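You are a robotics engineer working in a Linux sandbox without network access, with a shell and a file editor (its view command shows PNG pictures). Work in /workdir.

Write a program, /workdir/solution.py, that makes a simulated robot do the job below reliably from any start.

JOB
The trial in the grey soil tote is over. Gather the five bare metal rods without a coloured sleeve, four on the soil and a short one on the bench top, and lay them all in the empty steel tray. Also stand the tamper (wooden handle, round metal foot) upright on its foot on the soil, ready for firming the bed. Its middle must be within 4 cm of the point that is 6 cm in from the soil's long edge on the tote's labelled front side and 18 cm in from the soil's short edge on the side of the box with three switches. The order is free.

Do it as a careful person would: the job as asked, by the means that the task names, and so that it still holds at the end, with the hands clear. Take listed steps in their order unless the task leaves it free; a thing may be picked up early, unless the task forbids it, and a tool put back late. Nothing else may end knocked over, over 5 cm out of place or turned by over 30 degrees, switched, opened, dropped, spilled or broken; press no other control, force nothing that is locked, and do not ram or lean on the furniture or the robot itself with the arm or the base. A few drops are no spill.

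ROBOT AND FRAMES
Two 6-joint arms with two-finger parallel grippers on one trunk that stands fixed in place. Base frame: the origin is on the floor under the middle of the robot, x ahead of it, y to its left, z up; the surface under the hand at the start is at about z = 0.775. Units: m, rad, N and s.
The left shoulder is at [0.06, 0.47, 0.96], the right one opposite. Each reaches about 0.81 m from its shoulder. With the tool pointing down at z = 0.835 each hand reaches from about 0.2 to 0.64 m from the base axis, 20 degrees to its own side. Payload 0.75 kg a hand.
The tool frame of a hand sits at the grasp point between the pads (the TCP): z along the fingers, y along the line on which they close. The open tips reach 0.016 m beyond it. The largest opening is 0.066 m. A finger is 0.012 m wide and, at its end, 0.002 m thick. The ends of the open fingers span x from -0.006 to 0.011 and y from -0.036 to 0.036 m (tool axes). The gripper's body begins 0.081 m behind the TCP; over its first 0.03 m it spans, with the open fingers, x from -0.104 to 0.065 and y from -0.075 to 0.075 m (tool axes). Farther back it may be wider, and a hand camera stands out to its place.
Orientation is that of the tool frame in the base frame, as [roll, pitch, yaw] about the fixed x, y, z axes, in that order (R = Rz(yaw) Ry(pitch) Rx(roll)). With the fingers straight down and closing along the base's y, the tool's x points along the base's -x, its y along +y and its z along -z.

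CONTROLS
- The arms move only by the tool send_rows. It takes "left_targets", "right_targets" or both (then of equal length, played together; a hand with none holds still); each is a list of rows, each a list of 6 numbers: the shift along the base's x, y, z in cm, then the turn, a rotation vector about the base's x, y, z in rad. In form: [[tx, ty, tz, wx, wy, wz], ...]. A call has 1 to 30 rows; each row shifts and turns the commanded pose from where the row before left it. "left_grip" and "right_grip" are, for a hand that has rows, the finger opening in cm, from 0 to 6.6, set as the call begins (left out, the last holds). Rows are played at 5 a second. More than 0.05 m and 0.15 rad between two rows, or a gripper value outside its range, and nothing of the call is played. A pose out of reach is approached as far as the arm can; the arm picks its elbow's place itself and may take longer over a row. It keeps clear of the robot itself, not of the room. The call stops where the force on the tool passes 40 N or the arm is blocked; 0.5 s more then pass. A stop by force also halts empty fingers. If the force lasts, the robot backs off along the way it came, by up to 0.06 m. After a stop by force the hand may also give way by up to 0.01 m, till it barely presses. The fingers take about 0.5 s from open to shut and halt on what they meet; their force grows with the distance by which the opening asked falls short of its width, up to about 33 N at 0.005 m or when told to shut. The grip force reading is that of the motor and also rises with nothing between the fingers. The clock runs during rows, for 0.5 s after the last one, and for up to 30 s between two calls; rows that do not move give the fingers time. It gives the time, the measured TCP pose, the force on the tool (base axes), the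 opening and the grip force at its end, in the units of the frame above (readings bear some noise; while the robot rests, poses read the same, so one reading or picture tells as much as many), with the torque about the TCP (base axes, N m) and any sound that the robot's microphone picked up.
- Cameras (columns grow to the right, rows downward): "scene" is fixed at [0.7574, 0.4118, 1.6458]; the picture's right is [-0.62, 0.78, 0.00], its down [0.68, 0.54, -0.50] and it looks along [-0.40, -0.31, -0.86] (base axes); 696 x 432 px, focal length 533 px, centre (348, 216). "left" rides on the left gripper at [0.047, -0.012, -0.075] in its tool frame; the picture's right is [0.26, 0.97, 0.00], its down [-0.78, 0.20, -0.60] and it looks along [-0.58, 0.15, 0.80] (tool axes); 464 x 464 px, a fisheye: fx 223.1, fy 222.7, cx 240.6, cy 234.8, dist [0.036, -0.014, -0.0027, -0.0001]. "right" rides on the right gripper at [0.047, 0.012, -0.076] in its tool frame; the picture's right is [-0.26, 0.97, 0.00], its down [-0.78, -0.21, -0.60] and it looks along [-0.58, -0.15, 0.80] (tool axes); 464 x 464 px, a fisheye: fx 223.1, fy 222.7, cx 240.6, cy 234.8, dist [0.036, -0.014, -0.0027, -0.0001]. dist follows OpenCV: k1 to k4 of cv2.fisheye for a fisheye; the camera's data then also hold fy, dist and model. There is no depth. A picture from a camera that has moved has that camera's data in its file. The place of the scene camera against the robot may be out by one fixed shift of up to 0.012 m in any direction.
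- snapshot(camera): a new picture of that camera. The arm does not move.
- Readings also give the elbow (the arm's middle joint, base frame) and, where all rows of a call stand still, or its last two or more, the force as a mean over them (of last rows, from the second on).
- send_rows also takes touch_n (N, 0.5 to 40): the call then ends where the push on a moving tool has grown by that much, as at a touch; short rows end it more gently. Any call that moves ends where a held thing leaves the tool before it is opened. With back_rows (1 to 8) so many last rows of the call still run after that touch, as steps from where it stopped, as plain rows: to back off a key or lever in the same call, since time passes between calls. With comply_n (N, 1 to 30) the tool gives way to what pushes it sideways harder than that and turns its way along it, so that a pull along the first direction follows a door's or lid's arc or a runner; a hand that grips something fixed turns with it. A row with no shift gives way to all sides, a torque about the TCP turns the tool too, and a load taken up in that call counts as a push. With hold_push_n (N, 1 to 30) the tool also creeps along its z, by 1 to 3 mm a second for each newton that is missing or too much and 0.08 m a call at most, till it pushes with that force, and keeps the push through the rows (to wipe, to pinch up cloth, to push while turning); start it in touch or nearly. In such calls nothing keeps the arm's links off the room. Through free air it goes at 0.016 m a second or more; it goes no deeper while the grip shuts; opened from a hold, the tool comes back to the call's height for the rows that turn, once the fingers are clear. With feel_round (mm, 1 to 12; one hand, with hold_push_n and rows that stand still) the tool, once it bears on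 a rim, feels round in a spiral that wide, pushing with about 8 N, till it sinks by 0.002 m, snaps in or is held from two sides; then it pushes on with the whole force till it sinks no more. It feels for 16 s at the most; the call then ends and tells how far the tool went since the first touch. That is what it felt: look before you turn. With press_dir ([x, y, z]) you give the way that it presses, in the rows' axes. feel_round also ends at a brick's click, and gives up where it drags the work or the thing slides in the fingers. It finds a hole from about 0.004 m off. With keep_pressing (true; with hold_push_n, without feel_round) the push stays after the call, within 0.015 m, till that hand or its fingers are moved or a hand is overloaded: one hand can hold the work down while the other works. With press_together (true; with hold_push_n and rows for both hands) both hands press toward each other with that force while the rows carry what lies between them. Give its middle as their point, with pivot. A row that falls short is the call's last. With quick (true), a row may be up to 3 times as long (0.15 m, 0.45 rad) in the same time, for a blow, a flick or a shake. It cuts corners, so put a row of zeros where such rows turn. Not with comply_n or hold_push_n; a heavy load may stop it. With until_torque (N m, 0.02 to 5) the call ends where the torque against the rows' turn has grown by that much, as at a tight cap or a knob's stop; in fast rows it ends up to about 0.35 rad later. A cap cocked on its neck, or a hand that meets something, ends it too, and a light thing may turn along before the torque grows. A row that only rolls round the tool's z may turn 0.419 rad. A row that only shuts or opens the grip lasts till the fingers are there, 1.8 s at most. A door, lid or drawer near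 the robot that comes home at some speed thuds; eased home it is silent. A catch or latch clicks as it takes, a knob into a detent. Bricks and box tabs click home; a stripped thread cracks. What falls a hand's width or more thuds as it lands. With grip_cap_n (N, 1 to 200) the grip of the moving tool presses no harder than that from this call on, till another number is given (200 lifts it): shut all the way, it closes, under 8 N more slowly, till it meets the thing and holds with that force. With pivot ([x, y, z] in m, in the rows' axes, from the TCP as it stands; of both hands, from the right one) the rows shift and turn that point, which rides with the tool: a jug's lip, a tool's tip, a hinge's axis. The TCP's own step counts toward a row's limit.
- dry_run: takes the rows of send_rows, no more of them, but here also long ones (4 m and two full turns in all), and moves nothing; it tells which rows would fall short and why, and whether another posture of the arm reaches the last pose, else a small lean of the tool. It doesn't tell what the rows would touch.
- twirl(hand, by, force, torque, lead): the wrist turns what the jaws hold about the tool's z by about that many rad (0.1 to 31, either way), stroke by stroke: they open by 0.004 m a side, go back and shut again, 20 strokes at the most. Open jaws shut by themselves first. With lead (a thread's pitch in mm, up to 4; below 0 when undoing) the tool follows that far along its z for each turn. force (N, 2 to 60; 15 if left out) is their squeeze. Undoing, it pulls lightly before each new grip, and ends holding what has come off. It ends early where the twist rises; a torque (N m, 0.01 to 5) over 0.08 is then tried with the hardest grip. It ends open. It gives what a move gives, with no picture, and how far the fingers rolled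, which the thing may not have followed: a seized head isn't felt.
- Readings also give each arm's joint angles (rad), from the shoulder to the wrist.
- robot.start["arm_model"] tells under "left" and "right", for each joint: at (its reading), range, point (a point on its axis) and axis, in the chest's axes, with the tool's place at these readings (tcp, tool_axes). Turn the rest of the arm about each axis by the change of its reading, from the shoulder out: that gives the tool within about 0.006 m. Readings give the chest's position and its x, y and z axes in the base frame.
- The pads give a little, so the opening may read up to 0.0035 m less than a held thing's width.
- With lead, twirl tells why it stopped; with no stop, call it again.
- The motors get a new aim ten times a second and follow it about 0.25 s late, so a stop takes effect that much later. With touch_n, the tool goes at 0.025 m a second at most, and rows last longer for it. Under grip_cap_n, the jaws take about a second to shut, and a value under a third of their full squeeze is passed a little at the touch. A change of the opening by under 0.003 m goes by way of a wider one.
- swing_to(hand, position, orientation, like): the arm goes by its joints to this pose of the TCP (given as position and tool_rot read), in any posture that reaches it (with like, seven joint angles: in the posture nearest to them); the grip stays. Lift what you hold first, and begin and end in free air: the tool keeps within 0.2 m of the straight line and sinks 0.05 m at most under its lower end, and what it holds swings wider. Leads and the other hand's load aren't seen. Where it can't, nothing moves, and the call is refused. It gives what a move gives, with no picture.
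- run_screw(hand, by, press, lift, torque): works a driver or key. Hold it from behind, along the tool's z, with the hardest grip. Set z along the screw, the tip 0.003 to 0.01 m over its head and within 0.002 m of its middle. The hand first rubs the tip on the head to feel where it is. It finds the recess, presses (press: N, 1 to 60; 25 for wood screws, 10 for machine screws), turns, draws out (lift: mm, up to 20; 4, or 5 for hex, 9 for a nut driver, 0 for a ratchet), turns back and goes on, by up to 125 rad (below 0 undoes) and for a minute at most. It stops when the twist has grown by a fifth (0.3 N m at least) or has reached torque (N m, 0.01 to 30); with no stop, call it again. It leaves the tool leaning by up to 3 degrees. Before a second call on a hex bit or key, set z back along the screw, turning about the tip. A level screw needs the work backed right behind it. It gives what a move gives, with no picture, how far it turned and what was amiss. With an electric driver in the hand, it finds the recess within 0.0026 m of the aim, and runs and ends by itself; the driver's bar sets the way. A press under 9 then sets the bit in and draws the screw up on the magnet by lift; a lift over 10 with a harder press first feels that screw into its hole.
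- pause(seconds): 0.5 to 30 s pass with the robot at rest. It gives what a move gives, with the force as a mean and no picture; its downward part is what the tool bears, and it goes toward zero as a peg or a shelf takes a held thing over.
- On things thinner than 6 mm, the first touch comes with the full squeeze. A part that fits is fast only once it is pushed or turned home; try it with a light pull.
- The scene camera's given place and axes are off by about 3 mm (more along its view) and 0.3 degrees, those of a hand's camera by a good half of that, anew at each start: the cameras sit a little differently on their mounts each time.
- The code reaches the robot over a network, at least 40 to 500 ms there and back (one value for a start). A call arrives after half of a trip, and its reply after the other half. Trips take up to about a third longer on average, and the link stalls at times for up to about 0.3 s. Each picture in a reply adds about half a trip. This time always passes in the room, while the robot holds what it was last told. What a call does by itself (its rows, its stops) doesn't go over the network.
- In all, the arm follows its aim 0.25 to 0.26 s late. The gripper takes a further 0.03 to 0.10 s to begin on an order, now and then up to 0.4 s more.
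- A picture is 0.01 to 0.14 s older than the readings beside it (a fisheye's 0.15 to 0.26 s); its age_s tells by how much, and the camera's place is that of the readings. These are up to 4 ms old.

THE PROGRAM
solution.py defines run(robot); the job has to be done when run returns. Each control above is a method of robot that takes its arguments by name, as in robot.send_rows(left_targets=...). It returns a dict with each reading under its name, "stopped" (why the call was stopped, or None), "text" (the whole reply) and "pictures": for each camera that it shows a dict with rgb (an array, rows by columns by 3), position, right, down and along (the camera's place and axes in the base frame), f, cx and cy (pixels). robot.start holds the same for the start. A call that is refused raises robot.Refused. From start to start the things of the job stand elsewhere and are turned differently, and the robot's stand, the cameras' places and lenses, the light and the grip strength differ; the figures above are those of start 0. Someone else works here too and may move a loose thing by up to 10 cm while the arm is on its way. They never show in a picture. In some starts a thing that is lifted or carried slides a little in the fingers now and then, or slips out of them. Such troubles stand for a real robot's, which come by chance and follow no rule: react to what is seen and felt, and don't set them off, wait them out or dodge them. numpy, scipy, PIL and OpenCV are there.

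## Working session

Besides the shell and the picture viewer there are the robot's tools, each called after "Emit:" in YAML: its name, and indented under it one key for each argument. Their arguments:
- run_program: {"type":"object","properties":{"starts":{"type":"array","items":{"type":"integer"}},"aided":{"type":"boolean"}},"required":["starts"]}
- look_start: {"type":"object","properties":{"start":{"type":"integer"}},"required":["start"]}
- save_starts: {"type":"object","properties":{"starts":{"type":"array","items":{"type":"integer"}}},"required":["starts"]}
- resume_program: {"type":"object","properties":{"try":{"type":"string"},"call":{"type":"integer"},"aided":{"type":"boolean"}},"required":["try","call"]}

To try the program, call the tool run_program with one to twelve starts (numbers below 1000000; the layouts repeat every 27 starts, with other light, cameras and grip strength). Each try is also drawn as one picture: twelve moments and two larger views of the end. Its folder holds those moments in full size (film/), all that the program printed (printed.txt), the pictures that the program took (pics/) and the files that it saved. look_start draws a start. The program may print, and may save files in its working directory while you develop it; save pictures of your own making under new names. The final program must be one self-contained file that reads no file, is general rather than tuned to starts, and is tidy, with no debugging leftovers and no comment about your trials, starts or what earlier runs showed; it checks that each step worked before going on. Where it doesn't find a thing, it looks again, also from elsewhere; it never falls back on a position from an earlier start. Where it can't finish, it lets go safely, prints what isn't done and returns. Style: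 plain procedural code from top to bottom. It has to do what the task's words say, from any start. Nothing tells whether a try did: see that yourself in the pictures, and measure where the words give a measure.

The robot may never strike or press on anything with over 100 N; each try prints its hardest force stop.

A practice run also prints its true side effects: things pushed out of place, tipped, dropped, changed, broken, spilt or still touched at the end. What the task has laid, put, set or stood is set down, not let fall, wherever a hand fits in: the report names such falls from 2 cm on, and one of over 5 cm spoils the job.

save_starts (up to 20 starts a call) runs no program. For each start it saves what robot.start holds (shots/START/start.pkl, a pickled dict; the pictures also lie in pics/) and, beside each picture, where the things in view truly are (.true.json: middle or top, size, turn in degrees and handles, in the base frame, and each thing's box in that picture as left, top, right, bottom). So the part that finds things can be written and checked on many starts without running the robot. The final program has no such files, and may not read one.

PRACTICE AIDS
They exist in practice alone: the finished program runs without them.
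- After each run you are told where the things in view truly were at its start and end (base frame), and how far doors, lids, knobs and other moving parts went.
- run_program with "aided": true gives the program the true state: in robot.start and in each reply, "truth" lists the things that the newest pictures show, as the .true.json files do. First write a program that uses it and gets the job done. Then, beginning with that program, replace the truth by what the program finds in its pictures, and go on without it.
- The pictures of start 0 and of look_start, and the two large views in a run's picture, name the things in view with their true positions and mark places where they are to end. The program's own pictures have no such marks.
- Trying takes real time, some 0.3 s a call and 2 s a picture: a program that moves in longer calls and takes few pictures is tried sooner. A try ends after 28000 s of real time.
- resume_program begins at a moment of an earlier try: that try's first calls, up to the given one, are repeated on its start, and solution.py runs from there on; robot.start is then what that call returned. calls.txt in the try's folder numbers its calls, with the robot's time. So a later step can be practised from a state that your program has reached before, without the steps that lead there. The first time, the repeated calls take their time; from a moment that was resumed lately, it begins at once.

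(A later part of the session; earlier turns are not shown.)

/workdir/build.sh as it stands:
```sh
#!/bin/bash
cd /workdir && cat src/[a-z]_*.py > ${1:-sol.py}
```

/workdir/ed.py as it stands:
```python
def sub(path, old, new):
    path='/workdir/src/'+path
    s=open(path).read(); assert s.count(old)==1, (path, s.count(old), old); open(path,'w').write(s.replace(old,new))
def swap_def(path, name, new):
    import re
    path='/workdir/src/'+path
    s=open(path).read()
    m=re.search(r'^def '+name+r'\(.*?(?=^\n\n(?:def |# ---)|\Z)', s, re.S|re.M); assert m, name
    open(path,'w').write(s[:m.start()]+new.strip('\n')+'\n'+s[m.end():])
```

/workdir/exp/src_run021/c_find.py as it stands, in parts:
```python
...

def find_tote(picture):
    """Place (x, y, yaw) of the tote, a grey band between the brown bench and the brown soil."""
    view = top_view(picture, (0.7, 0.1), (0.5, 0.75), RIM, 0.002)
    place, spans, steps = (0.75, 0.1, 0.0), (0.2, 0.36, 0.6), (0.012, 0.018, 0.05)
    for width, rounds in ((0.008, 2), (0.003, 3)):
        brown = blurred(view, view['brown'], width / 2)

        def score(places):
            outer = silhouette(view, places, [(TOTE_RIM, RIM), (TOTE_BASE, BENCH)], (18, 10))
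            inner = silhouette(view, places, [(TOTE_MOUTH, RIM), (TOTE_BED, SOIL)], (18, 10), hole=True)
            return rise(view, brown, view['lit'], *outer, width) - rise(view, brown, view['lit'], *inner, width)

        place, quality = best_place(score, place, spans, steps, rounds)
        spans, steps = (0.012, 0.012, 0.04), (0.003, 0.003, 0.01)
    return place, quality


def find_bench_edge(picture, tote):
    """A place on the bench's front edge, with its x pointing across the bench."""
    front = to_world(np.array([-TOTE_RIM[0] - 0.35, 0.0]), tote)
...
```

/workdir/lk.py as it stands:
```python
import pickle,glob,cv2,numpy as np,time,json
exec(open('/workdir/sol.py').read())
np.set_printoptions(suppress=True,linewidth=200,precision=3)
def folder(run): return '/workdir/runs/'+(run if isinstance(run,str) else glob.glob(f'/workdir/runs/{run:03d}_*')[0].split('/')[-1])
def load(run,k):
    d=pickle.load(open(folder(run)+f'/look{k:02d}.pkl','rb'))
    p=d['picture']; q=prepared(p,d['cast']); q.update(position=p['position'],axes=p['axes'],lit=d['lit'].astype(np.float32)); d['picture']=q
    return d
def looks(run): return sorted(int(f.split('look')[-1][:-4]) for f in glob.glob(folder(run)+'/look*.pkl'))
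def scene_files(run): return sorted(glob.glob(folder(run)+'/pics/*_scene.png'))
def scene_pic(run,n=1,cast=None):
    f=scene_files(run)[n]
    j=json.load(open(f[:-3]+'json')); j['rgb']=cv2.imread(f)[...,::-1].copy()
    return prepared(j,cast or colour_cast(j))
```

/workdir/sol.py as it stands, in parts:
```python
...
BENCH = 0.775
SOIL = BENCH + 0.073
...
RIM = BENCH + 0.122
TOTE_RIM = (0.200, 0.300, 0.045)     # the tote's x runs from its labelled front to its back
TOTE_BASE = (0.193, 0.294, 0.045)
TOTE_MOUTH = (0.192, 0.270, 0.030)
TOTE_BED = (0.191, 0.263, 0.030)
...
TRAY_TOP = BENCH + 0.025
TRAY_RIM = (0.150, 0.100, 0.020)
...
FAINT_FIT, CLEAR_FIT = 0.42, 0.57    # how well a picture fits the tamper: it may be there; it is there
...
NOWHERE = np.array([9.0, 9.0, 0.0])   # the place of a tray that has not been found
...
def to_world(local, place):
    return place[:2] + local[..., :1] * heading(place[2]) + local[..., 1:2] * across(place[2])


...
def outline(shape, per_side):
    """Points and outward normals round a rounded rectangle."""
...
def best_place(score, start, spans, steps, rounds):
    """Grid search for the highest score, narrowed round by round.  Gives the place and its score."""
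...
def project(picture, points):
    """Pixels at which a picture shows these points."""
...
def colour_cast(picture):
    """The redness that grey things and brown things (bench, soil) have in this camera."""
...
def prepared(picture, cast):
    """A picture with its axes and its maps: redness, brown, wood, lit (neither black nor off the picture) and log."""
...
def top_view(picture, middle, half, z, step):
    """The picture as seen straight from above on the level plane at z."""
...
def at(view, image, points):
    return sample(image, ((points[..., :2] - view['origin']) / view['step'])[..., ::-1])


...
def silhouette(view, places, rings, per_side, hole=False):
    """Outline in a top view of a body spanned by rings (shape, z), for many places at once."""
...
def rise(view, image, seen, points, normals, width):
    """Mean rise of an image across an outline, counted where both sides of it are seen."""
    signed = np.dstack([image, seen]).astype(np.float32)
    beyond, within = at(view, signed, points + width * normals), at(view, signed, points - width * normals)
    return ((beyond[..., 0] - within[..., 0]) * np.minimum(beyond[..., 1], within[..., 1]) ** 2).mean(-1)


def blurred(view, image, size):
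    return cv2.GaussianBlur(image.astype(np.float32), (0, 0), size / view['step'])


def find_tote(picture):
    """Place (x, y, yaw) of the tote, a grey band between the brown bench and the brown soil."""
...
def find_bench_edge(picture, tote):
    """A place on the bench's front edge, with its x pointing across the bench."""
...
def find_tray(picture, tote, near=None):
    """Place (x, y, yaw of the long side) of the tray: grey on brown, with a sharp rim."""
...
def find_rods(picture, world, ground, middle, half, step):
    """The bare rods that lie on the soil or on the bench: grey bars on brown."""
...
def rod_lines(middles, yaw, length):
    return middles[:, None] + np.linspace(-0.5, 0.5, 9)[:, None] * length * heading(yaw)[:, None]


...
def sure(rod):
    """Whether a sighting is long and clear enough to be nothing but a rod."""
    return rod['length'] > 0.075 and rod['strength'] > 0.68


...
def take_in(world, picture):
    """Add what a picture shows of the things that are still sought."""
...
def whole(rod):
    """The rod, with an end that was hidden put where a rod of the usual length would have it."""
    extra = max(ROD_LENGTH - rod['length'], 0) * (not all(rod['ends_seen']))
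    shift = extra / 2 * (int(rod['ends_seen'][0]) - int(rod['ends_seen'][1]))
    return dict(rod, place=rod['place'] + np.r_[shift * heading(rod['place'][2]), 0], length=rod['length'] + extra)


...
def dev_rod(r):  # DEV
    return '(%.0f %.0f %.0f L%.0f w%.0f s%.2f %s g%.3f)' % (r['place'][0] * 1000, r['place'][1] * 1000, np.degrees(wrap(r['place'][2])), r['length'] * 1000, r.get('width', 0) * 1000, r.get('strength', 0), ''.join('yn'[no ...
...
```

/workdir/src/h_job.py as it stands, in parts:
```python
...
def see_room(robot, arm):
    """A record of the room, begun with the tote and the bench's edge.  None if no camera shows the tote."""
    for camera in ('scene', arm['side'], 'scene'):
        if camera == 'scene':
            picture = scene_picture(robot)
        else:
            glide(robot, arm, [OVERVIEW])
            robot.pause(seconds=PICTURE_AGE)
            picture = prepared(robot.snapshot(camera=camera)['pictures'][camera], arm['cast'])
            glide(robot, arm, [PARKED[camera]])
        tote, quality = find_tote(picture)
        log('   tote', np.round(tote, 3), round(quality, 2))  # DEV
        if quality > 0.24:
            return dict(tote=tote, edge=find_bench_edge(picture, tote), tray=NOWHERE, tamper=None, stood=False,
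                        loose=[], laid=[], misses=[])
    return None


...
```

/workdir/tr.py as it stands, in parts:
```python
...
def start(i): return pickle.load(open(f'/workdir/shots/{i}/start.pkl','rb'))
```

```bash
cd /workdir && cat > t_shots.py <<'EOF'
from lk import *
import sys,os
from multiprocessing import Pool
cv2.setNumThreads(1)
log=lambda *a:None
def one(s):
    st=pickle.load(open(f'shots/{s}/start.pkl','rb')); raw=st['pictures']['scene']; p=dict(prepared(raw,colour_cast(raw)),located=True)
    T={}
    for cam in ('left','right','scene'):
        for t in json.load(open(f'shots/{s}/pics/000_{cam}.true.json'))['things']:
            if 'centre' in t or 'patch' in t['name']: T[t['name']]=t
    tote,q=find_tote(p)
    true=np.array(T['near soil patch']['top'][:2])-[-0.135,0.115]; off=tote[:2]-true
    w=dict(tote=tote,edge=find_bench_edge(p,tote),tray=NOWHERE,tamper=None,stood=False,loose=[],laid=[],misses=[],sought={'tray','tamper'},best_fit=FAINT_FIT)
    tq=find_tray(p,tote)[1]
    take_in(w,p)
    e=lambda x,n:np.linalg.norm(x[:2]-off-T[n]['centre'][:2])*1000 if n in T else -1
    rods=[n for n in T if 'metal rod' in n]
    re=[(min(e(whole(r)['place'],n) for n in rods),r['strength'],sure(r)) for r in w['loose']]
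    flag=q<0.3 or np.abs(off).max()>0.022 or w['sought'] or sum(x[2] and x[0]<20 for x in re)!=5 or len(re)!=5 or e(w['tray'],'steel tray')>15
    return '%s %5d tote %.2f off %s yaw %.3f tray %.2f e%.0f tamper %.2f e%.0f %s rods %s'%('!' if flag else ' ',s,q,np.round(off*1000),tote[2],tq,e(w['tray'],'steel tray'),w['best_fit'],e(w['tamper']['foot'],'soil tamper') if w['tamper'] else -1,w['sought'] or '',' '.join('%.0f/%.2f%s'%(a,b,'' if c else '?') for a,b,c in re))
with Pool(2) as P: print('\n'.join(P.map(one,eval(sys.argv[1]))))
EOF
time python t_shots.py "list(range(1000,1060))"
```

```text
   1000 tote 0.30 off [-8.  6.] yaw 0.005 tray 0.53 e10 tamper 0.80 e15  rods 3/1.00 3/0.99 4/0.99 5/0.87 5/0.95
   1001 tote 0.40 off [ 3. 10.] yaw 0.000 tray 0.70 e7 tamper 0.84 e9  rods 6/1.00 4/0.99 4/0.99 3/0.94 9/0.97
!  1002 tote 0.24 off [-17.   7.] yaw 0.003 tray 0.28 e12267 tamper 0.83 e18 {'tray'} rods 3/0.98 1/0.98 2/0.96 4/0.83 9/0.88
   1003 tote 0.44 off [ 3. -2.] yaw 0.007 tray 0.74 e8 tamper 0.82 e13  rods 3/1.00 3/1.00 4/1.00 4/0.95 8/0.99
   1004 tote 0.55 off [-2. -5.] yaw 0.005 tray 0.48 e14 tamper 0.78 e6  rods 10/0.98 5/0.97 6/0.96 6/0.83 8/0.97
   1005 tote 0.88 off [7. 5.] yaw 0.000 tray 0.67 e8 tamper 0.80 e8  rods 6/1.00 6/1.00 6/0.99 2/0.94 6/0.97
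   1006 tote 0.41 off [  6. -14.] yaw 0.007 tray 0.85 e12 tamper 0.88 e6  rods 14/0.96 11/0.96 10/0.96 11/0.93 9/0.92
   1007 tote 0.33 off [-9. -1.] yaw 0.003 tray 0.53 e8 tamper 0.82 e18  rods 1/1.00 3/1.00 1/1.00 2/0.93 9/0.98
   1008 tote 0.64 off [ 0. -8.] yaw -0.005 tray 1.04 e4 tamper 0.84 e8  rods 3/0.99 3/0.98 3/0.97 2/0.92 6/0.98
   1009 tote 0.50 off [-9. -4.] yaw 0.000 tray 0.64 e11 tamper 0.87 e11  rods 1/1.00 1/0.99 2/0.99 2/0.91 9/0.97
   1010 tote 0.54 off [-4.  4.] yaw -0.003 tray 0.72 e2 tamper 0.88 e5  rods 1/0.99 2/0.99 3/0.99 4/0.96 6/0.98
   1011 tote 0.31 off [-3. -2.] yaw 0.003 tray 0.51 e2 tamper 0.90 e7  rods 1/0.99 1/0.97 1/0.95 3/0.76 3/0.93
   1012 tote 0.38 off [ -6. -10.] yaw 0.005 tray 0.63 e8 tamper 0.79 e10  rods 4/1.00 3/1.00 6/1.00 4/0.91 9/0.96
!  1013 tote 0.40 off [-4.  7.] yaw 0.005 tray 0.48 e32 tamper 0.90 e14  rods 2/1.00 1/0.99 2/0.98 3/0.70 5/0.91
   1014 tote 0.56 off [1. 4.] yaw 0.000 tray 0.81 e2 tamper 0.89 e4  rods 3/1.00 2/0.99 1/0.99 4/0.94 6/0.98
   1015 tote 0.51 off [1. 2.] yaw 0.000 tray 1.02 e3 tamper 0.80 e3  rods 3/1.00 3/0.99 3/0.99 4/0.94 4/0.96
   1016 tote 0.40 off [-4. -0.] yaw 0.003 tray 0.84 e4 tamper 0.81 e7  rods 2/0.98 3/0.97 2/0.96 4/0.88 7/0.93
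   1017 tote 0.58 off [-3. 12.] yaw -0.003 tray 0.67 e9 tamper 0.79 e12  rods 2/0.99 2/0.99 2/0.98 3/0.87 10/0.93
   1018 tote 0.33 off [8. 7.] yaw -0.005 tray 0.57 e3 tamper 0.83 e8  rods 3/0.99 1/0.99 3/0.98 5/0.90 9/0.96
   1019 tote 0.39 off [-5. -2.] yaw 0.003 tray 0.40 e7 tamper 0.88 e14  rods 2/1.00 1/0.99 2/0.99 3/0.80 6/0.80
   1020 tote 0.68 off [-3. 20.] yaw 0.007 tray 0.67 e8 tamper 0.77 e10  rods 5/0.99 6/0.99 7/0.99 4/0.91 9/0.97
   1021 tote 0.44 off [ 6. -6.] yaw 0.003 tray 0.82 e2 tamper 0.82 e7  rods 3/1.00 2/1.00 3/1.00 3/0.93 6/0.96
   1022 tote 0.68 off [-2.  4.] yaw -0.005 tray 0.76 e5 tamper 0.82 e5  rods 3/1.00 3/0.99 3/0.98 4/0.91 8/0.97
!  1023 tote 0.37 off [-7.  4.] yaw 0.000 tray 0.51 e45 tamper 0.77 e9  rods 1/0.98 1/0.97 1/0.96 4/0.85 8/0.79
   1024 tote 0.48 off [-0.  7.] yaw -0.005 tray 0.86 e3 tamper 0.83 e9  rods 2/0.99 1/0.99 2/0.99 4/0.90 7/0.97
!  1025 tote 0.31 off [-3. 10.] yaw 0.007 tray 0.53 e4 tamper 0.90 e10  rods 2/1.00 3/0.98 1/0.98 2/0.62? 6/0.91
   1026 tote 0.79 off [-7.  4.] yaw -0.003 tray 0.93 e5 tamper 0.73 e6  rods 2/1.00 2/0.99 3/0.99 3/0.93 8/0.97
   1027 tote 0.31 off [-10.  -2.] yaw 0.003 tray 0.52 e5 tamper 0.78 e6  rods 3/0.95 3/0.94 2/0.90 5/0.85 8/0.93
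!  1028 tote 0.42 off [ 1. -1.] yaw 0.003 tray 0.47 e3 tamper 0.81 e8  rods 1/0.96 2/0.96 0/0.95 61/0.77? 8/0.92
   1029 tote 0.42 off [-4. 12.] yaw -0.003 tray 0.59 e2 tamper 0.86 e7  rods 1/1.00 1/0.99 2/0.99 4/0.93 7/0.98
   1030 tote 0.39 off [ 5. -5.] yaw 0.003 tray 0.66 e2 tamper 0.75 e5  rods 5/0.97 6/0.96 6/0.91 6/0.86 6/0.89
   1031 tote 0.46 off [-4.  8.] yaw 0.007 tray 0.59 e4 tamper 0.84 e10  rods 4/0.99 4/0.99 4/0.98 4/0.79 9/0.92
!  1032 tote 0.37 off [-2.  6.] yaw -0.003 tray 0.49 e2 tamper 0.87 e15  rods 1/1.00 2/0.98 1/0.97 2/0.57? 6/0.96
!  1033 tote 0.26 off [   4. -332.] yaw -0.013 tray 0.65 e327 tamper 0.83 e319  rods 189/0.88 184/0.67? 43/0.48? 241/0.93
!  1034 tote 0.36 off [ -1. -10.] yaw 0.003 tray 0.50 e4 tamper 0.80 e18  rods 7/1.00 5/0.96 5/0.64? 3/0.64? 6/0.87
   1035 tote 0.53 off [ 7. 16.] yaw 0.000 tray 0.81 e9 tamper 0.80 e15  rods 4/0.99 4/0.99 3/0.99 1/0.95 12/0.98
   1036 tote 0.43 off [ 9. 10.] yaw 0.003 tray 0.74 e6 tamper 0.85 e6  rods 6/0.99 5/0.99 5/0.99 7/0.92 6/0.98
   1037 tote 0.52 off [-5. -2.] yaw 0.003 tray 0.65 e4 tamper 0.92 e10  rods 2/0.99 1/0.99 1/0.99 3/0.91 10/0.97
   1038 tote 0.43 off [7. 8.] yaw 0.000 tray 0.96 e5 tamper 0.77 e7  rods 5/1.00 3/0.99 4/0.98 2/0.93 9/0.96
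!  1039 tote 0.82 off [-9.  4.] yaw 0.003 tray 0.80 e10 tamper 0.80 e7  rods 8/1.00 10/1.00 8/1.00 5/0.97 8/0.98 219/0.51? 191/0.45?
   1040 tote 0.71 off [ 7. -9.] yaw 0.000 tray 0.68 e7 tamper 0.85 e6  rods 6/1.00 4/0.99 3/0.89 7/0.84 6/0.95
   1041 tote 0.47 off [ 2. -5.] yaw -0.007 tray 0.61 e2 tamper 0.88 e10  rods 3/1.00 0/1.00 2/0.99 1/0.97 5/0.97
   1042 tote 0.39 off [-8. 10.] yaw 0.005 tray 0.58 e6 tamper 0.85 e14  rods 3/1.00 2/0.99 2/0.99 3/0.80 4/0.85
!  1043 tote 0.25 off [ 2. 13.] yaw 0.005 tray 0.52 e5 tamper 0.85 e8  rods 1/0.99 3/0.98 1/0.97 3/0.60? 2/0.73 231/0.49?
   1044 tote 0.46 off [-1. 10.] yaw -0.003 tray 0.77 e7 tamper 0.88 e10  rods 3/0.99 2/0.99 2/0.98 2/0.92 8/0.95
   1045 tote 0.43 off [-1.  2.] yaw 0.000 tray 0.47 e7 tamper 0.86 e11  rods 2/1.00 2/1.00 1/0.99 2/0.78 6/0.97
   1046 tote 0.43 off [-9.  6.] yaw 0.000 tray 0.52 e4 tamper 0.81 e11  rods 2/1.00 2/0.98 2/0.97 3/0.88 10/0.93
   1047 tote 0.38 off [-7.  4.] yaw 0.000 tray 0.53 e7 tamper 0.82 e13  rods 5/0.97 4/0.94 3/0.94 3/0.84 9/0.93
   1048 tote 0.35 off [-2.  2.] yaw 0.000 tray 0.84 e5 tamper 0.85 e7  rods 4/0.88 3/0.81 3/0.77 4/0.75 7/0.86
!  1049 tote 0.34 off [-7.  1.] yaw 0.007 tray 0.43 e16 tamper 0.81 e6  rods 3/1.00 1/0.99 2/0.98 5/0.51? 5/0.86?
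   1050 tote 0.44 off [1. 4.] yaw -0.003 tray 0.70 e2 tamper 0.82 e5  rods 2/0.99 2/0.99 3/0.98 3/0.94 5/0.99
   1051 tote 0.47 off [10.  2.] yaw 0.000 tray 0.81 e3 tamper 0.80 e8  rods 2/1.00 1/1.00 1/0.99 3/0.79 9/0.95
   1052 tote 0.39 off [-5. -0.] yaw 0.000 tray 0.83 e6 tamper 0.82 e11  rods 3/0.99 3/0.97 3/0.97 3/0.89 7/0.98
   1053 tote 0.50 off [ 1. 10.] yaw 0.000 tray 0.96 e5 tamper 0.80 e9  rods 2/1.00 3/1.00 3/1.00 3/0.97 7/0.97
   1054 tote 0.38 off [-6.  2.] yaw 0.007 tray 0.68 e5 tamper 0.78 e6  rods 3/0.98 2/0.96 5/0.95 1/0.95 10/0.97
   1055 tote 0.52 off [-6.  7.] yaw 0.005 tray 1.04 e7 tamper 0.82 e11  rods 6/0.99 6/0.97 5/0.97 3/0.90 10/0.97
!  1056 tote 0.44 off [  4. -20.] yaw 0.005 tray 0.81 e10 tamper 0.81 e14  rods 5/1.00 8/1.00 5/0.99 6/0.93 265/0.61? 6/0.96
   1057 tote 0.38 off [-5.  7.] yaw 0.000 tray 0.78 e2 tamper 0.78 e4  rods 3/0.92 2/0.92 3/0.89 3/0.83 5/0.95
   1058 tote 0.61 off [ 2. -0.] yaw 0.005 tray 0.76 e2 tamper 0.88 e3  rods 1/1.00 2/1.00 2/1.00 4/0.96 6/0.98
!  1059 tote 0.32 off [ 3. -3.] yaw 0.000 tray 0.45 e26 tamper 0.83 e13  rods 1/1.00 2/1.00 2/0.99 3/0.89 3/0.96
real	3m41.345s
user	6m47.160s
sys	0m3.315s
```

```bash
cd /workdir && cat > t_show.py <<'EOF'
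from lk import *
import sys
ims=[]
for s in sys.argv[1:]:
    st=pickle.load(open(f'shots/{s}/start.pkl','rb')); raw=st['pictures']['scene']; c=colour_cast(raw); p=prepared(raw,c)
    tote,q=find_tote(p); tray,tq=find_tray(p,tote)
    im=raw['rgb'][...,::-1].copy(); br=np.dstack([p['brown']*255]*3).astype(np.uint8)
    for shape,z,pl in ((TOTE_RIM,RIM,tote),(TRAY_RIM,TRAY_TOP,tray)):
        pts=to_world(outline(shape,(20,20))[0],pl)
        for x in project(p,np.c_[pts,np.full(len(pts),z)]): cv2.circle(br,tuple(int(v) for v in x),1,(0,0,255),-1)
    cv2.putText(im,f'{s} {q:.2f} {tq:.2f} {np.round(c,3)}',(5,20),0,0.6,(0,255,0),2)
    ims.append(np.hstack([im,br]))
cv2.imwrite('v/a.png',np.vstack(ims))
EOF
python t_show.py 1033 1002 1043 1023
```

```text
(no output)
```

View /workdir/v/a.png

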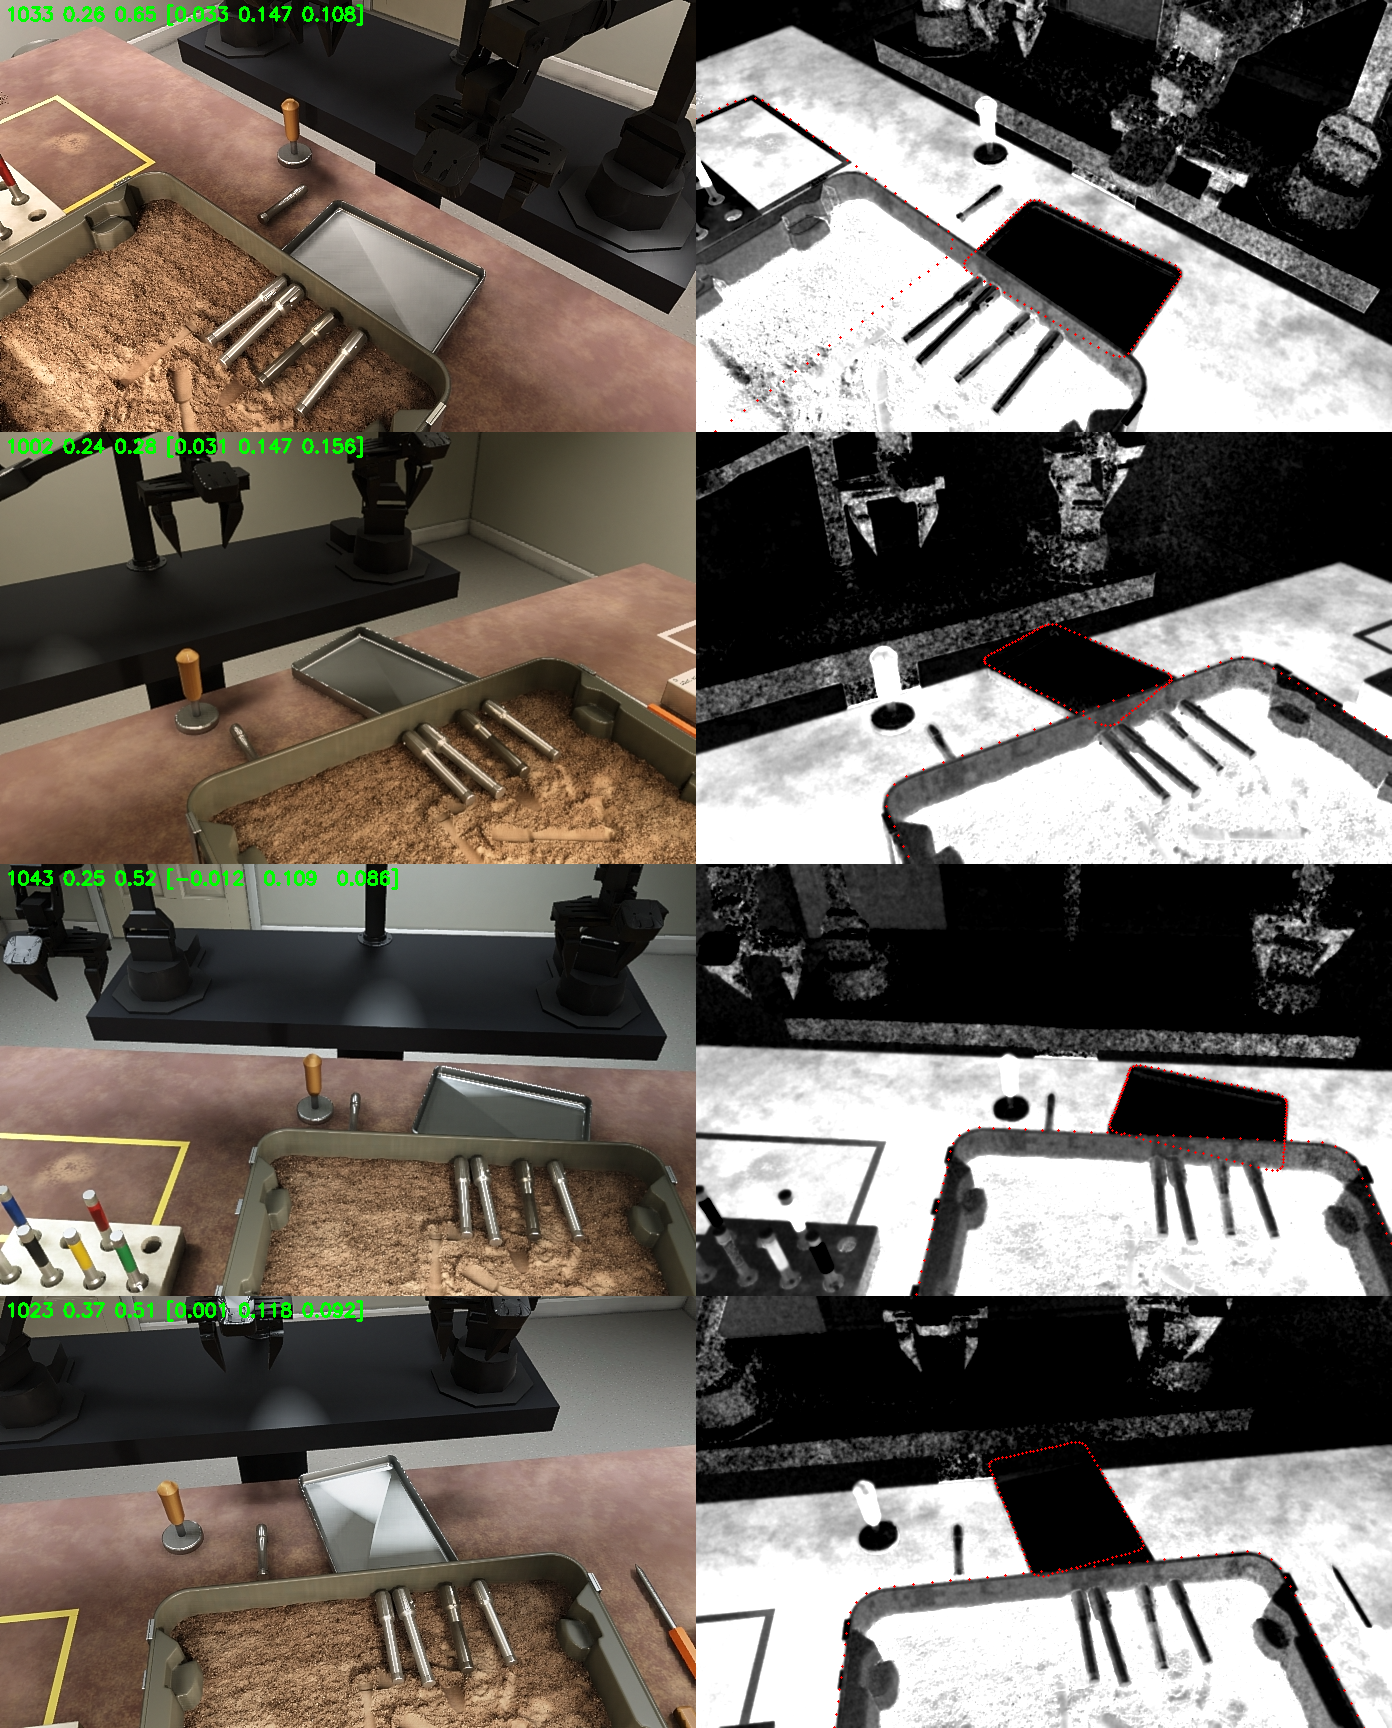

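```bash
cd /workdir && cat > t_tote3.py <<'EOF'
from lk import *
import sys,os
from multiprocessing import Pool
cv2.setNumThreads(1)
def one(s):
    st=pickle.load(open(f'shots/{s}/start.pkl','rb')); raw=st['pictures']['scene']; p=prepared(raw,colour_cast(raw))
    T={t['name']:t for cam in ('left','right','scene') for t in json.load(open(f'shots/{s}/pics/000_{cam}.true.json'))['things']}
    true=np.array(T['near soil patch']['top'][:2])-[-0.135,0.115]
    view = top_view(p, (0.7, 0.1), (0.5, 0.75), RIM, 0.002)
    width=0.008
    axes=[m+st*np.arange(-round(sp/st),round(sp/st)+1) for m,sp,st in zip((0.75, 0.1, 0.0), (0.2, 0.36, 0.6), (0.012, 0.018, 0.05))]
    P=np.stack(np.meshgrid(*axes,indexing='ij'),-1).reshape(-1,3)
    brown = blurred(view, view['brown'], width / 2); lit=view['lit'].astype(np.float32)
    full=blurred(view,np.clip((view['brown']-0.65)/0.25,0,1)*lit,0.003); grey=blurred(view,np.clip((0.8-view['brown'])/0.25,0,1)*lit,0.01)
    out=[]
    for k in range(0,len(P),4000):
        places=P[k:k+4000]
        outer = silhouette(view, places, [(TOTE_RIM, RIM), (TOTE_BASE, BENCH)], (18, 10))
        inner = silhouette(view, places, [(TOTE_MOUTH, RIM), (TOTE_BED, SOIL)], (18, 10), hole=True)
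        mid=(outer[0]+inner[0])/2
        c=inner[0].mean(1,keepdims=True)
        out.append(np.c_[rise(view, brown, view['lit'], *outer, width) - rise(view, brown, view['lit'], *inner, width),at(view,lit,mid).mean(-1),at(view,full,mid).mean(-1),
           (at(view,grey,c+0.8*(inner[0]-c)).mean(-1)+at(view,grey,c+0.45*(inner[0]-c)).mean(-1))/2])
    return s,P,np.vstack(out).astype(np.float32),true
with Pool(2) as Pl: R=Pl.map(one,list(range(40))+list(range(1000,1060)))
pickle.dump((R[0][1],[(r[0],r[2],r[3]) for r in R]),open('exp/tote3.pkl','wb'))
EOF
time python t_tote3.py
cat > t_tote4.py <<'EOF'
import pickle,numpy as np
np.set_printoptions(precision=3,suppress=True,linewidth=200)
P,R=pickle.load(open('exp/tote3.pkl','rb'))
for w in ([1,0,0,0],[1,0,-.5,0],[1,0,-1,0],[1,0,0,-1],[1,0,-.5,-.5],[1,0,-.5,-1],[1,0,-1,-1],[1,.2,-1,-1],[1,.4,-1,-1],[1,.4,-1,-2]):
    t=[];f=[]
    for s,F,true in R:
        sc=F@np.array(w,np.float32); d=np.linalg.norm(P[:,:2]-true,axis=1)
        t.append(sc[(d<0.03)&(abs(P[:,2])<0.06)].max()); f.append(sc[(d>0.07)].max())
    t,f=np.array(t),np.array(f); k=np.argsort(t-f)[:4]
    print(w,'true',np.percentile(t,[0,3,10,50]),'false',np.percentile(f,[50,90,100]),'margin',[(R[i][0],round(float(t[i]-f[i]),3)) for i in k])
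EOF
python t_tote4.py
```

```text
[1, 0, 0, 0] true [0.239 0.283 0.344 0.484] false [0.317 0.454 0.623] margin [(1033, -0.036), (24, 0.044), (1030, 0.071), (1000, 0.073)]
[1, 0, -0.5, 0] true [0.18  0.277 0.34  0.464] false [0.227 0.308 0.409] margin [(1033, 0.075), (14, 0.079), (20, 0.107), (1059, 0.114)]
[1, 0, -1, 0] true [0.121 0.266 0.329 0.458] false [0.151 0.239 0.317] margin [(14, 0.074), (39, 0.125), (1059, 0.126), (7, 0.134)]
[1, 0, 0, -1] true [0.136 0.197 0.227 0.364] false [0.199 0.299 0.41 ] margin [(39, -0.072), (14, -0.016), (20, 0.007), (7, 0.024)]
[1, 0, -0.5, -0.5] true [0.128 0.232 0.289 0.404] false [0.165 0.259 0.314] margin [(14, 0.03), (39, 0.035), (20, 0.075), (7, 0.079)]
[1, 0, -0.5, -1] true [0.077 0.171 0.216 0.352] false [0.141 0.242 0.279] margin [(39, -0.048), (14, -0.019), (20, 0.042), (7, 0.043)]
[1, 0, -1, -1] true [0.017 0.144 0.216 0.343] false [0.076 0.203 0.248] margin [(39, -0.043), (14, -0.024), (7, 0.061), (34, 0.07)]
[1, 0.2, -1, -1] true [0.11  0.236 0.303 0.441] false [0.159 0.273 0.315] margin [(39, -0.012), (14, 0.01), (7, 0.084), (34, 0.099)]
[1, 0.4, -1, -1] true [0.203 0.328 0.4   0.554] false [0.236 0.354 0.515] margin [(39, 0.018), (14, 0.044), (7, 0.107), (34, 0.128)]
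[1, 0.4, -1, -2] true [0.099 0.15  0.265 0.449] false [0.183 0.33  0.413] margin [(39, -0.15), (14, -0.054), (1003, -0.026), (34, -0.026)]
real	1m7.788s
user	2m3.450s
sys	0m1.814s
```

```bash
cd /workdir && python - <<'EOF'
from ed import *
swap_def('c_find.py','find_tote','''
def find_tote(picture):
    """Place (x, y, yaw) of the tote, a grey band between the brown bench and the brown soil, and how well it fits."""
    view = top_view(picture, (0.7, 0.1), (0.5, 0.75), RIM, 0.002)
    ground = blurred(view, np.clip(4 * view['brown'] - 2.7, 0, 1) * view['lit'], 0.003)
    place, spans, steps = (0.75, 0.1, 0.0), (0.2, 0.36, 0.6), (0.012, 0.018, 0.05)
    for width, rounds in ((0.008, 2), (0.003, 3)):
        brown = blurred(view, view['brown'], width / 2)

        def score(places):
            outer = silhouette(view, places, [(TOTE_RIM, RIM), (TOTE_BASE, BENCH)], (18, 10))
            inner = silhouette(view, places, [(TOTE_MOUTH, RIM), (TOTE_BED, SOIL)], (18, 10), hole=True)
            return (rise(view, brown, view['lit'], *outer, width) - rise(view, brown, view['lit'], *inner, width)
                    - 100 * width * at(view, ground, (outer[0] + inner[0]) / 2).mean(-1))

        place, quality = best_place(score, place, spans, steps, rounds)
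        spans, steps = (0.012, 0.012, 0.04), (0.003, 0.003, 0.01)
    return place, quality
''')
EOF
./build.sh; cat > t_tote5.py <<'EOF'
from lk import *
import sys,os
from multiprocessing import Pool
cv2.setNumThreads(1)
def one(s):
    st=pickle.load(open(f'shots/{s}/start.pkl','rb')); raw=st['pictures']['scene']; p=prepared(raw,colour_cast(raw))
    T={t['name']:t for cam in ('left','right','scene') for t in json.load(open(f'shots/{s}/pics/000_{cam}.true.json'))['things']}
    true=np.array(T['near soil patch']['top'][:2])-[-0.135,0.115]
    t,q=find_tote(p)
    return s,q,*(1000*(t[:2]-true)),t[2]
with Pool(2) as Pl: R=np.array(Pl.map(one,sorted(int(x) for x in os.listdir('shots'))))
print(R[np.argsort(R[:,1])[:8]]); print(R[np.argsort(-np.hypot(R[:,2],R[:,3]))[:6]]); print(R[:,2:].mean(0),R[:,2:].std(0))
EOF
time python t_tote5.py; python t_show.py 14 39 1033
```

```text
[[1033.       0.199    3.25   -18.       0.02 ]
 [1002.       0.238  -16.75     7.5      0.003]
 [1043.       0.248    1.75    13.5      0.005]
 [1000.       0.301   -8.       6.       0.005]
 [1027.       0.308  -10.25    -1.5      0.003]
 [1025.       0.314   -2.75    10.25     0.007]
 [1011.       0.314   -2.75    -2.5      0.003]
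 [1059.       0.319    2.75    -3.       0.   ]]
[[  37.       0.58    -0.5    -26.5     -0.005]
 [1020.       0.664   -2.75    20.25     0.007]
 [1056.       0.443    4.25   -19.5      0.005]
 [  11.       0.366   -5.75   -18.25    -0.003]
 [  30.       0.766    9.5    -15.75     0.003]
 [1002.       0.238  -16.75     7.5      0.003]]
[-0.755  1.208  0.001] [5.408 8.115 0.004]
real	1m2.463s
user	1m47.369s
sys	0m11.851s
```

View /workdir/v/a.png

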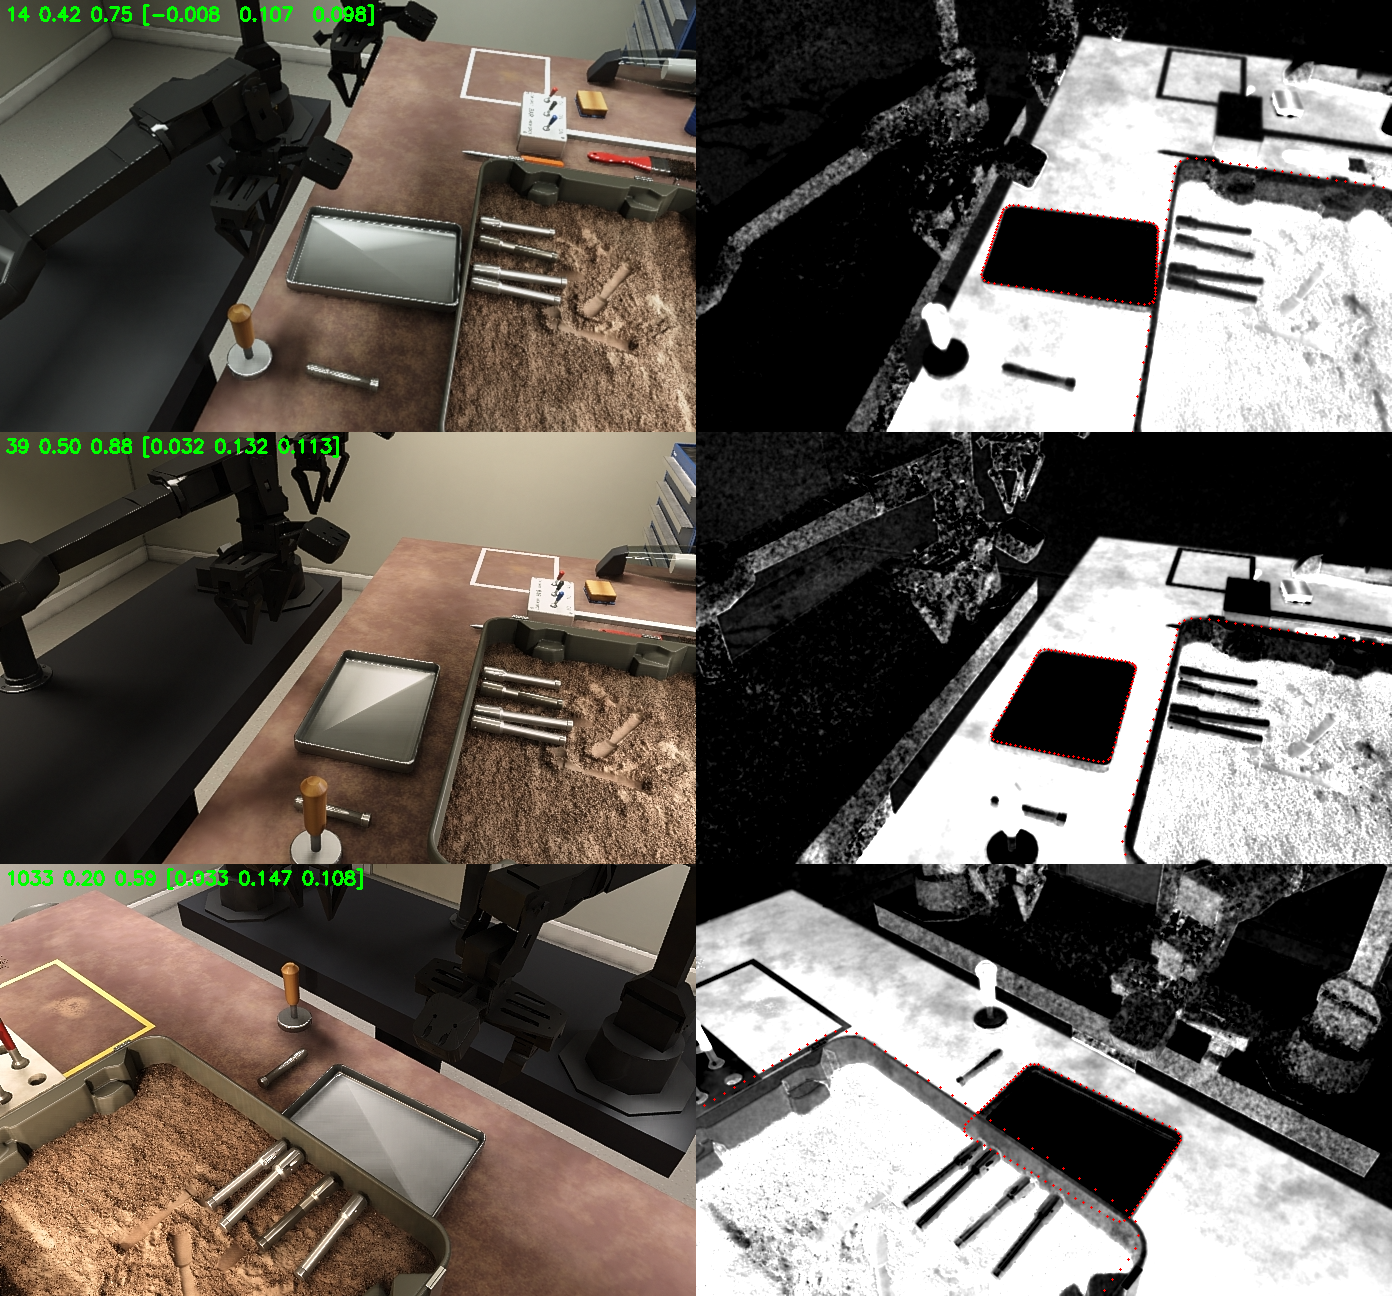

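```bash
cd /workdir && cat > t_tote6.py <<'EOF'
from lk import *
import sys,os
from multiprocessing import Pool
cv2.setNumThreads(1)
def ft(picture,lo,hi,wb,excl=None):
    view = top_view(picture, (0.7, 0.1), (0.5, 0.75), RIM, 0.002)
    g=np.clip((view['brown'] - lo)/(hi-lo), 0, 1)
    ground = blurred(view, np.clip(4 * view['brown'] - 2.7, 0, 1) * view['lit'], 0.003)
    place, spans, steps = (0.75, 0.1, 0.0), (0.2, 0.36, 0.6), (0.012, 0.018, 0.05)
    seen=[]
    for width, rounds in ((0.008, 2), (0.003, 3)):
        brown = blurred(view, g, width / 2)
        def score(places):
            outer = silhouette(view, places, [(TOTE_RIM, RIM), (TOTE_BASE, BENCH)], (18, 10))
            inner = silhouette(view, places, [(TOTE_MOUTH, RIM), (TOTE_BED, SOIL)], (18, 10), hole=True)
            s=(rise(view, brown, view['lit'], *outer, width) - rise(view, brown, view['lit'], *inner, width)
                    - wb * at(view, ground, (outer[0] + inner[0]) / 2).mean(-1))
            if len(places)>1000: seen.append(np.c_[places,s])
            return s
        place, quality = best_place(score, place, spans, steps, rounds)
        spans, steps = (0.012, 0.012, 0.04), (0.003, 0.003, 0.01)
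    A=np.vstack(seen); d=np.linalg.norm(A[:,:2]-place[:2],axis=1)
    return place, quality, A[d<0.03,3].max(), A[d>0.07,3].max()
V=[(0,1,0.6),(0.4,0.9,0.6),(0.55,0.9,0.6)]
def one(s):
    st=pickle.load(open(f'shots/{s}/start.pkl','rb')); raw=st['pictures']['scene']; p=prepared(raw,colour_cast(raw))
    T={t['name']:t for cam in ('left','right','scene') for t in json.load(open(f'shots/{s}/pics/000_{cam}.true.json'))['things']}
    true=np.array(T['near soil patch']['top'][:2])-[-0.135,0.115]
    rods=find_rods(p,dict(tote=np.r_[true,0],tamper=None),SOIL,true,(0.2,0.29),0.0015)
    C=np.array([t['centre'][:2] for n,t in T.items() if 'metal rod' in n])
    dy=np.median([min((r['place'][1]-C[:,1]),key=abs) for r in rods if sure(r)])
    out=[]
    for v in V:
        t,q,a,b=ft(p,*v); out.append([s,q,a-b,b,1000*(t[1]-true[1]-dy),1000*(t[0]-true[0]),t[2]])
    return out
with Pool(2) as Pl: R=np.array(Pl.map(one,[7,11,14,20,24,34,37,39]+list(range(1000,1060))))
for k,v in enumerate(V):
    r=R[:,k]; print(v,'q',r[np.argsort(r[:,1])[:4],:2].ravel(),'margin',r[np.argsort(r[:,2])[:4]][:,[0,2]].ravel(),'false',np.percentile(r[:,3],[50,100]),'\n   ey',r[np.argsort(-abs(r[:,4]))[:4]][:,[0,4]].ravel(),r[:,4:].mean(0),r[:,4:].std(0))
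EOF
time python t_tote6.py
```

```text
(0, 1, 0.6) q [1033.       0.197 1002.       0.237 1043.       0.247 1000.       0.301] margin [  14.       0.078 1033.       0.089   20.       0.113 1059.       0.115] false [0.213 0.387] 
   ey [1033.     -12.197 1006.     -10.851 1039.       7.713   11.      -6.482] [ 0.013 -1.272  0.002] [3.27  5.528 0.004]
(0.4, 0.9, 0.6) q [1033.       0.365 1002.       0.385 1007.       0.388 1059.       0.389] margin [  14.       0.097   39.       0.101 1059.       0.115 1033.       0.129] false [0.266 0.516] 
   ey [1035.      10.242 1056.      -9.599 1006.      -9.351   11.      -8.732] [ 0.553 -1.25   0.001] [3.711 5.516 0.004]
(0.55, 0.9, 0.6) q [1025.       0.353 1059.       0.357 1002.       0.376 1007.       0.377] margin [  14.       0.091   39.       0.11  1059.       0.114 1007.       0.143] false [0.27 0.56] 
   ey [1056.     -11.099 1035.      10.992 1006.     -10.851 1039.       9.963] [ 0.664 -1.283  0.001] [4.12  5.484 0.004]
real	2m1.453s
user	3m36.617s
sys	0m11.031s
```

```bash
cd /workdir && python - <<'EOF'
from ed import *
sub('c_find.py',"""        brown = blurred(view, view['brown'], width / 2)

        def score(places):
            outer""","""        brown = blurred(view, np.clip(2 * view['brown'] - 0.8, 0, 1), width / 2)

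        def score(places):
            outer""")
sub('c_find.py',"- 100 * width * at(view, ground","- 0.6 * at(view, ground")
sub('h_job.py',"quality > 0.24","quality > 0.26")
EOF
./build.sh; cat > t_show2.py <<'EOF'
from lk import *
import sys
ims=[]
for s in sys.argv[1:]:
    st=pickle.load(open(f'shots/{s}/start.pkl','rb')); raw=st['pictures']['scene']; c=colour_cast(raw); p=dict(prepared(raw,c),located=True)
    tote,q=find_tote(p)
    w=dict(tote=tote,edge=find_bench_edge(p,tote),tray=NOWHERE,tamper=None,stood=False,loose=[],laid=[],misses=[],sought={'tray','tamper'},best_fit=FAINT_FIT)
    log=lambda *a:None
    take_in(w,p); im=raw['rgb'][...,::-1].copy()
    print(s,[dev_rod(r) for r in w['loose']])
    for shape,z,pl in ((TOTE_RIM,RIM,tote),(TRAY_RIM,TRAY_TOP,w['tray'])):
        pts=to_world(outline(shape,(20,20))[0],pl)
        for x in project(p,np.c_[pts,np.full(len(pts),z)]): cv2.circle(im,tuple(int(v) for v in x),1,(0,0,255),-1)
    for r in w['loose']:
        pts=rod_lines(r['place'][None,:2],r['place'][2:],r['length'])[0]
        for x in project(p,np.c_[pts,np.full(len(pts),r['ground']+0.01)]): cv2.circle(im,tuple(int(v) for v in x),1,(0,255,0) if sure(r) else (255,0,255),-1)
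    cv2.putText(im,f'{s} {q:.2f} {np.round(c,3)}',(5,20),0,0.6,(0,255,0),2)
    ims.append(im)
cv2.imwrite('v/a.png',np.vstack([np.hstack(ims[i:i+2]) for i in range(0,len(ims),2)]))
EOF
python t_show2.py 1033 1028 1049 1034 1056 1039 1013 1032
```

```text
1033 ['(625 301 6 L130 w13 s0.97 ny g0.848)', '(633 184 3 L144 w14 s0.97 ny g0.848)', '(629 152 -1 L136 w13 s0.96 ny g0.848)', '(626 245 -1 L132 w10 s0.85 ny g0.848)', '(394 -24 2 L110 w11 s0.93 yy g0.775)']
1028 ['(676 157 -1 L132 w12 s0.96 ny g0.848)', '(674 303 1 L128 w11 s0.96 ny g0.848)', '(681 189 5 L144 w12 s0.95 ny g0.848)', '(643 256 -10 L70 w12 s0.77 ny g0.848)', '(437 -18 -0 L112 w11 s0.92 yy g0.775)']
1049 ['(626 190 5 L140 w15 s1.00 ny g0.848)', '(616 305 3 L124 w14 s0.99 ny g0.848)', '(621 157 -1 L130 w14 s0.98 ny g0.848)', '(615 253 -2 L124 w10 s0.51 ny g0.848)', '(355 -21 -0 L64 w14 s0.86 yn g0.775)']
1034 ['(618 252 7 L128 w14 s1.00 ny g0.848)', '(620 195 -1 L130 w12 s0.96 ny g0.848)', '(623 102 2 L136 w13 s0.64 ny g0.848)', '(627 128 7 L144 w15 s0.64 ny g0.848)', '(387 -76 3 L112 w14 s0.87 yy g0.775)']
1056 ['(683 175 3 L152 w15 s1.00 ny g0.848)', '(673 294 7 L132 w13 s1.00 ny g0.848)', '(679 143 -2 L140 w15 s0.99 ny g0.848)', '(677 237 -1 L130 w12 s0.93 ny g0.848)', '(911 8 -87 L106 w12 s0.61 yy g0.848)', '(443 -38 3 L116 w12 s0.96 yy g0.775)']
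1039 ['(616 104 -0 L136 w12 s1.00 yy g0.848)', '(611 250 1 L128 w12 s1.00 ny g0.848)', '(621 136 5 L148 w14 s0.99 ny g0.848)', '(616 199 -4 L128 w11 s0.96 yy g0.848)', '(384 -71 -0 L112 w12 s0.98 yy g0.775)', '(234 -209 94 L102 w17 s0.51 ny g0.775)', '(314 -211 103 L62 w17 s0.45 ny g0.775)']
1013 ['(627 145 4 L144 w16 s1.00 ny g0.848)', '(619 262 3 L128 w14 s0.99 ny g0.848)', '(623 113 -2 L136 w14 s0.98 ny g0.848)', '(620 208 -2 L128 w11 s0.76 ny g0.848)', '(377 -65 0 L104 w12 s0.92 yn g0.775)']
1032 ['(678 195 4 L140 w16 s1.00 ny g0.848)', '(671 311 3 L126 w14 s0.98 ny g0.848)', '(674 163 -1 L130 w14 s0.97 ny g0.848)', '(671 258 -2 L126 w12 s0.57 ny g0.848)', '(416 -13 -0 L84 w14 s0.96 yn g0.775)']
```

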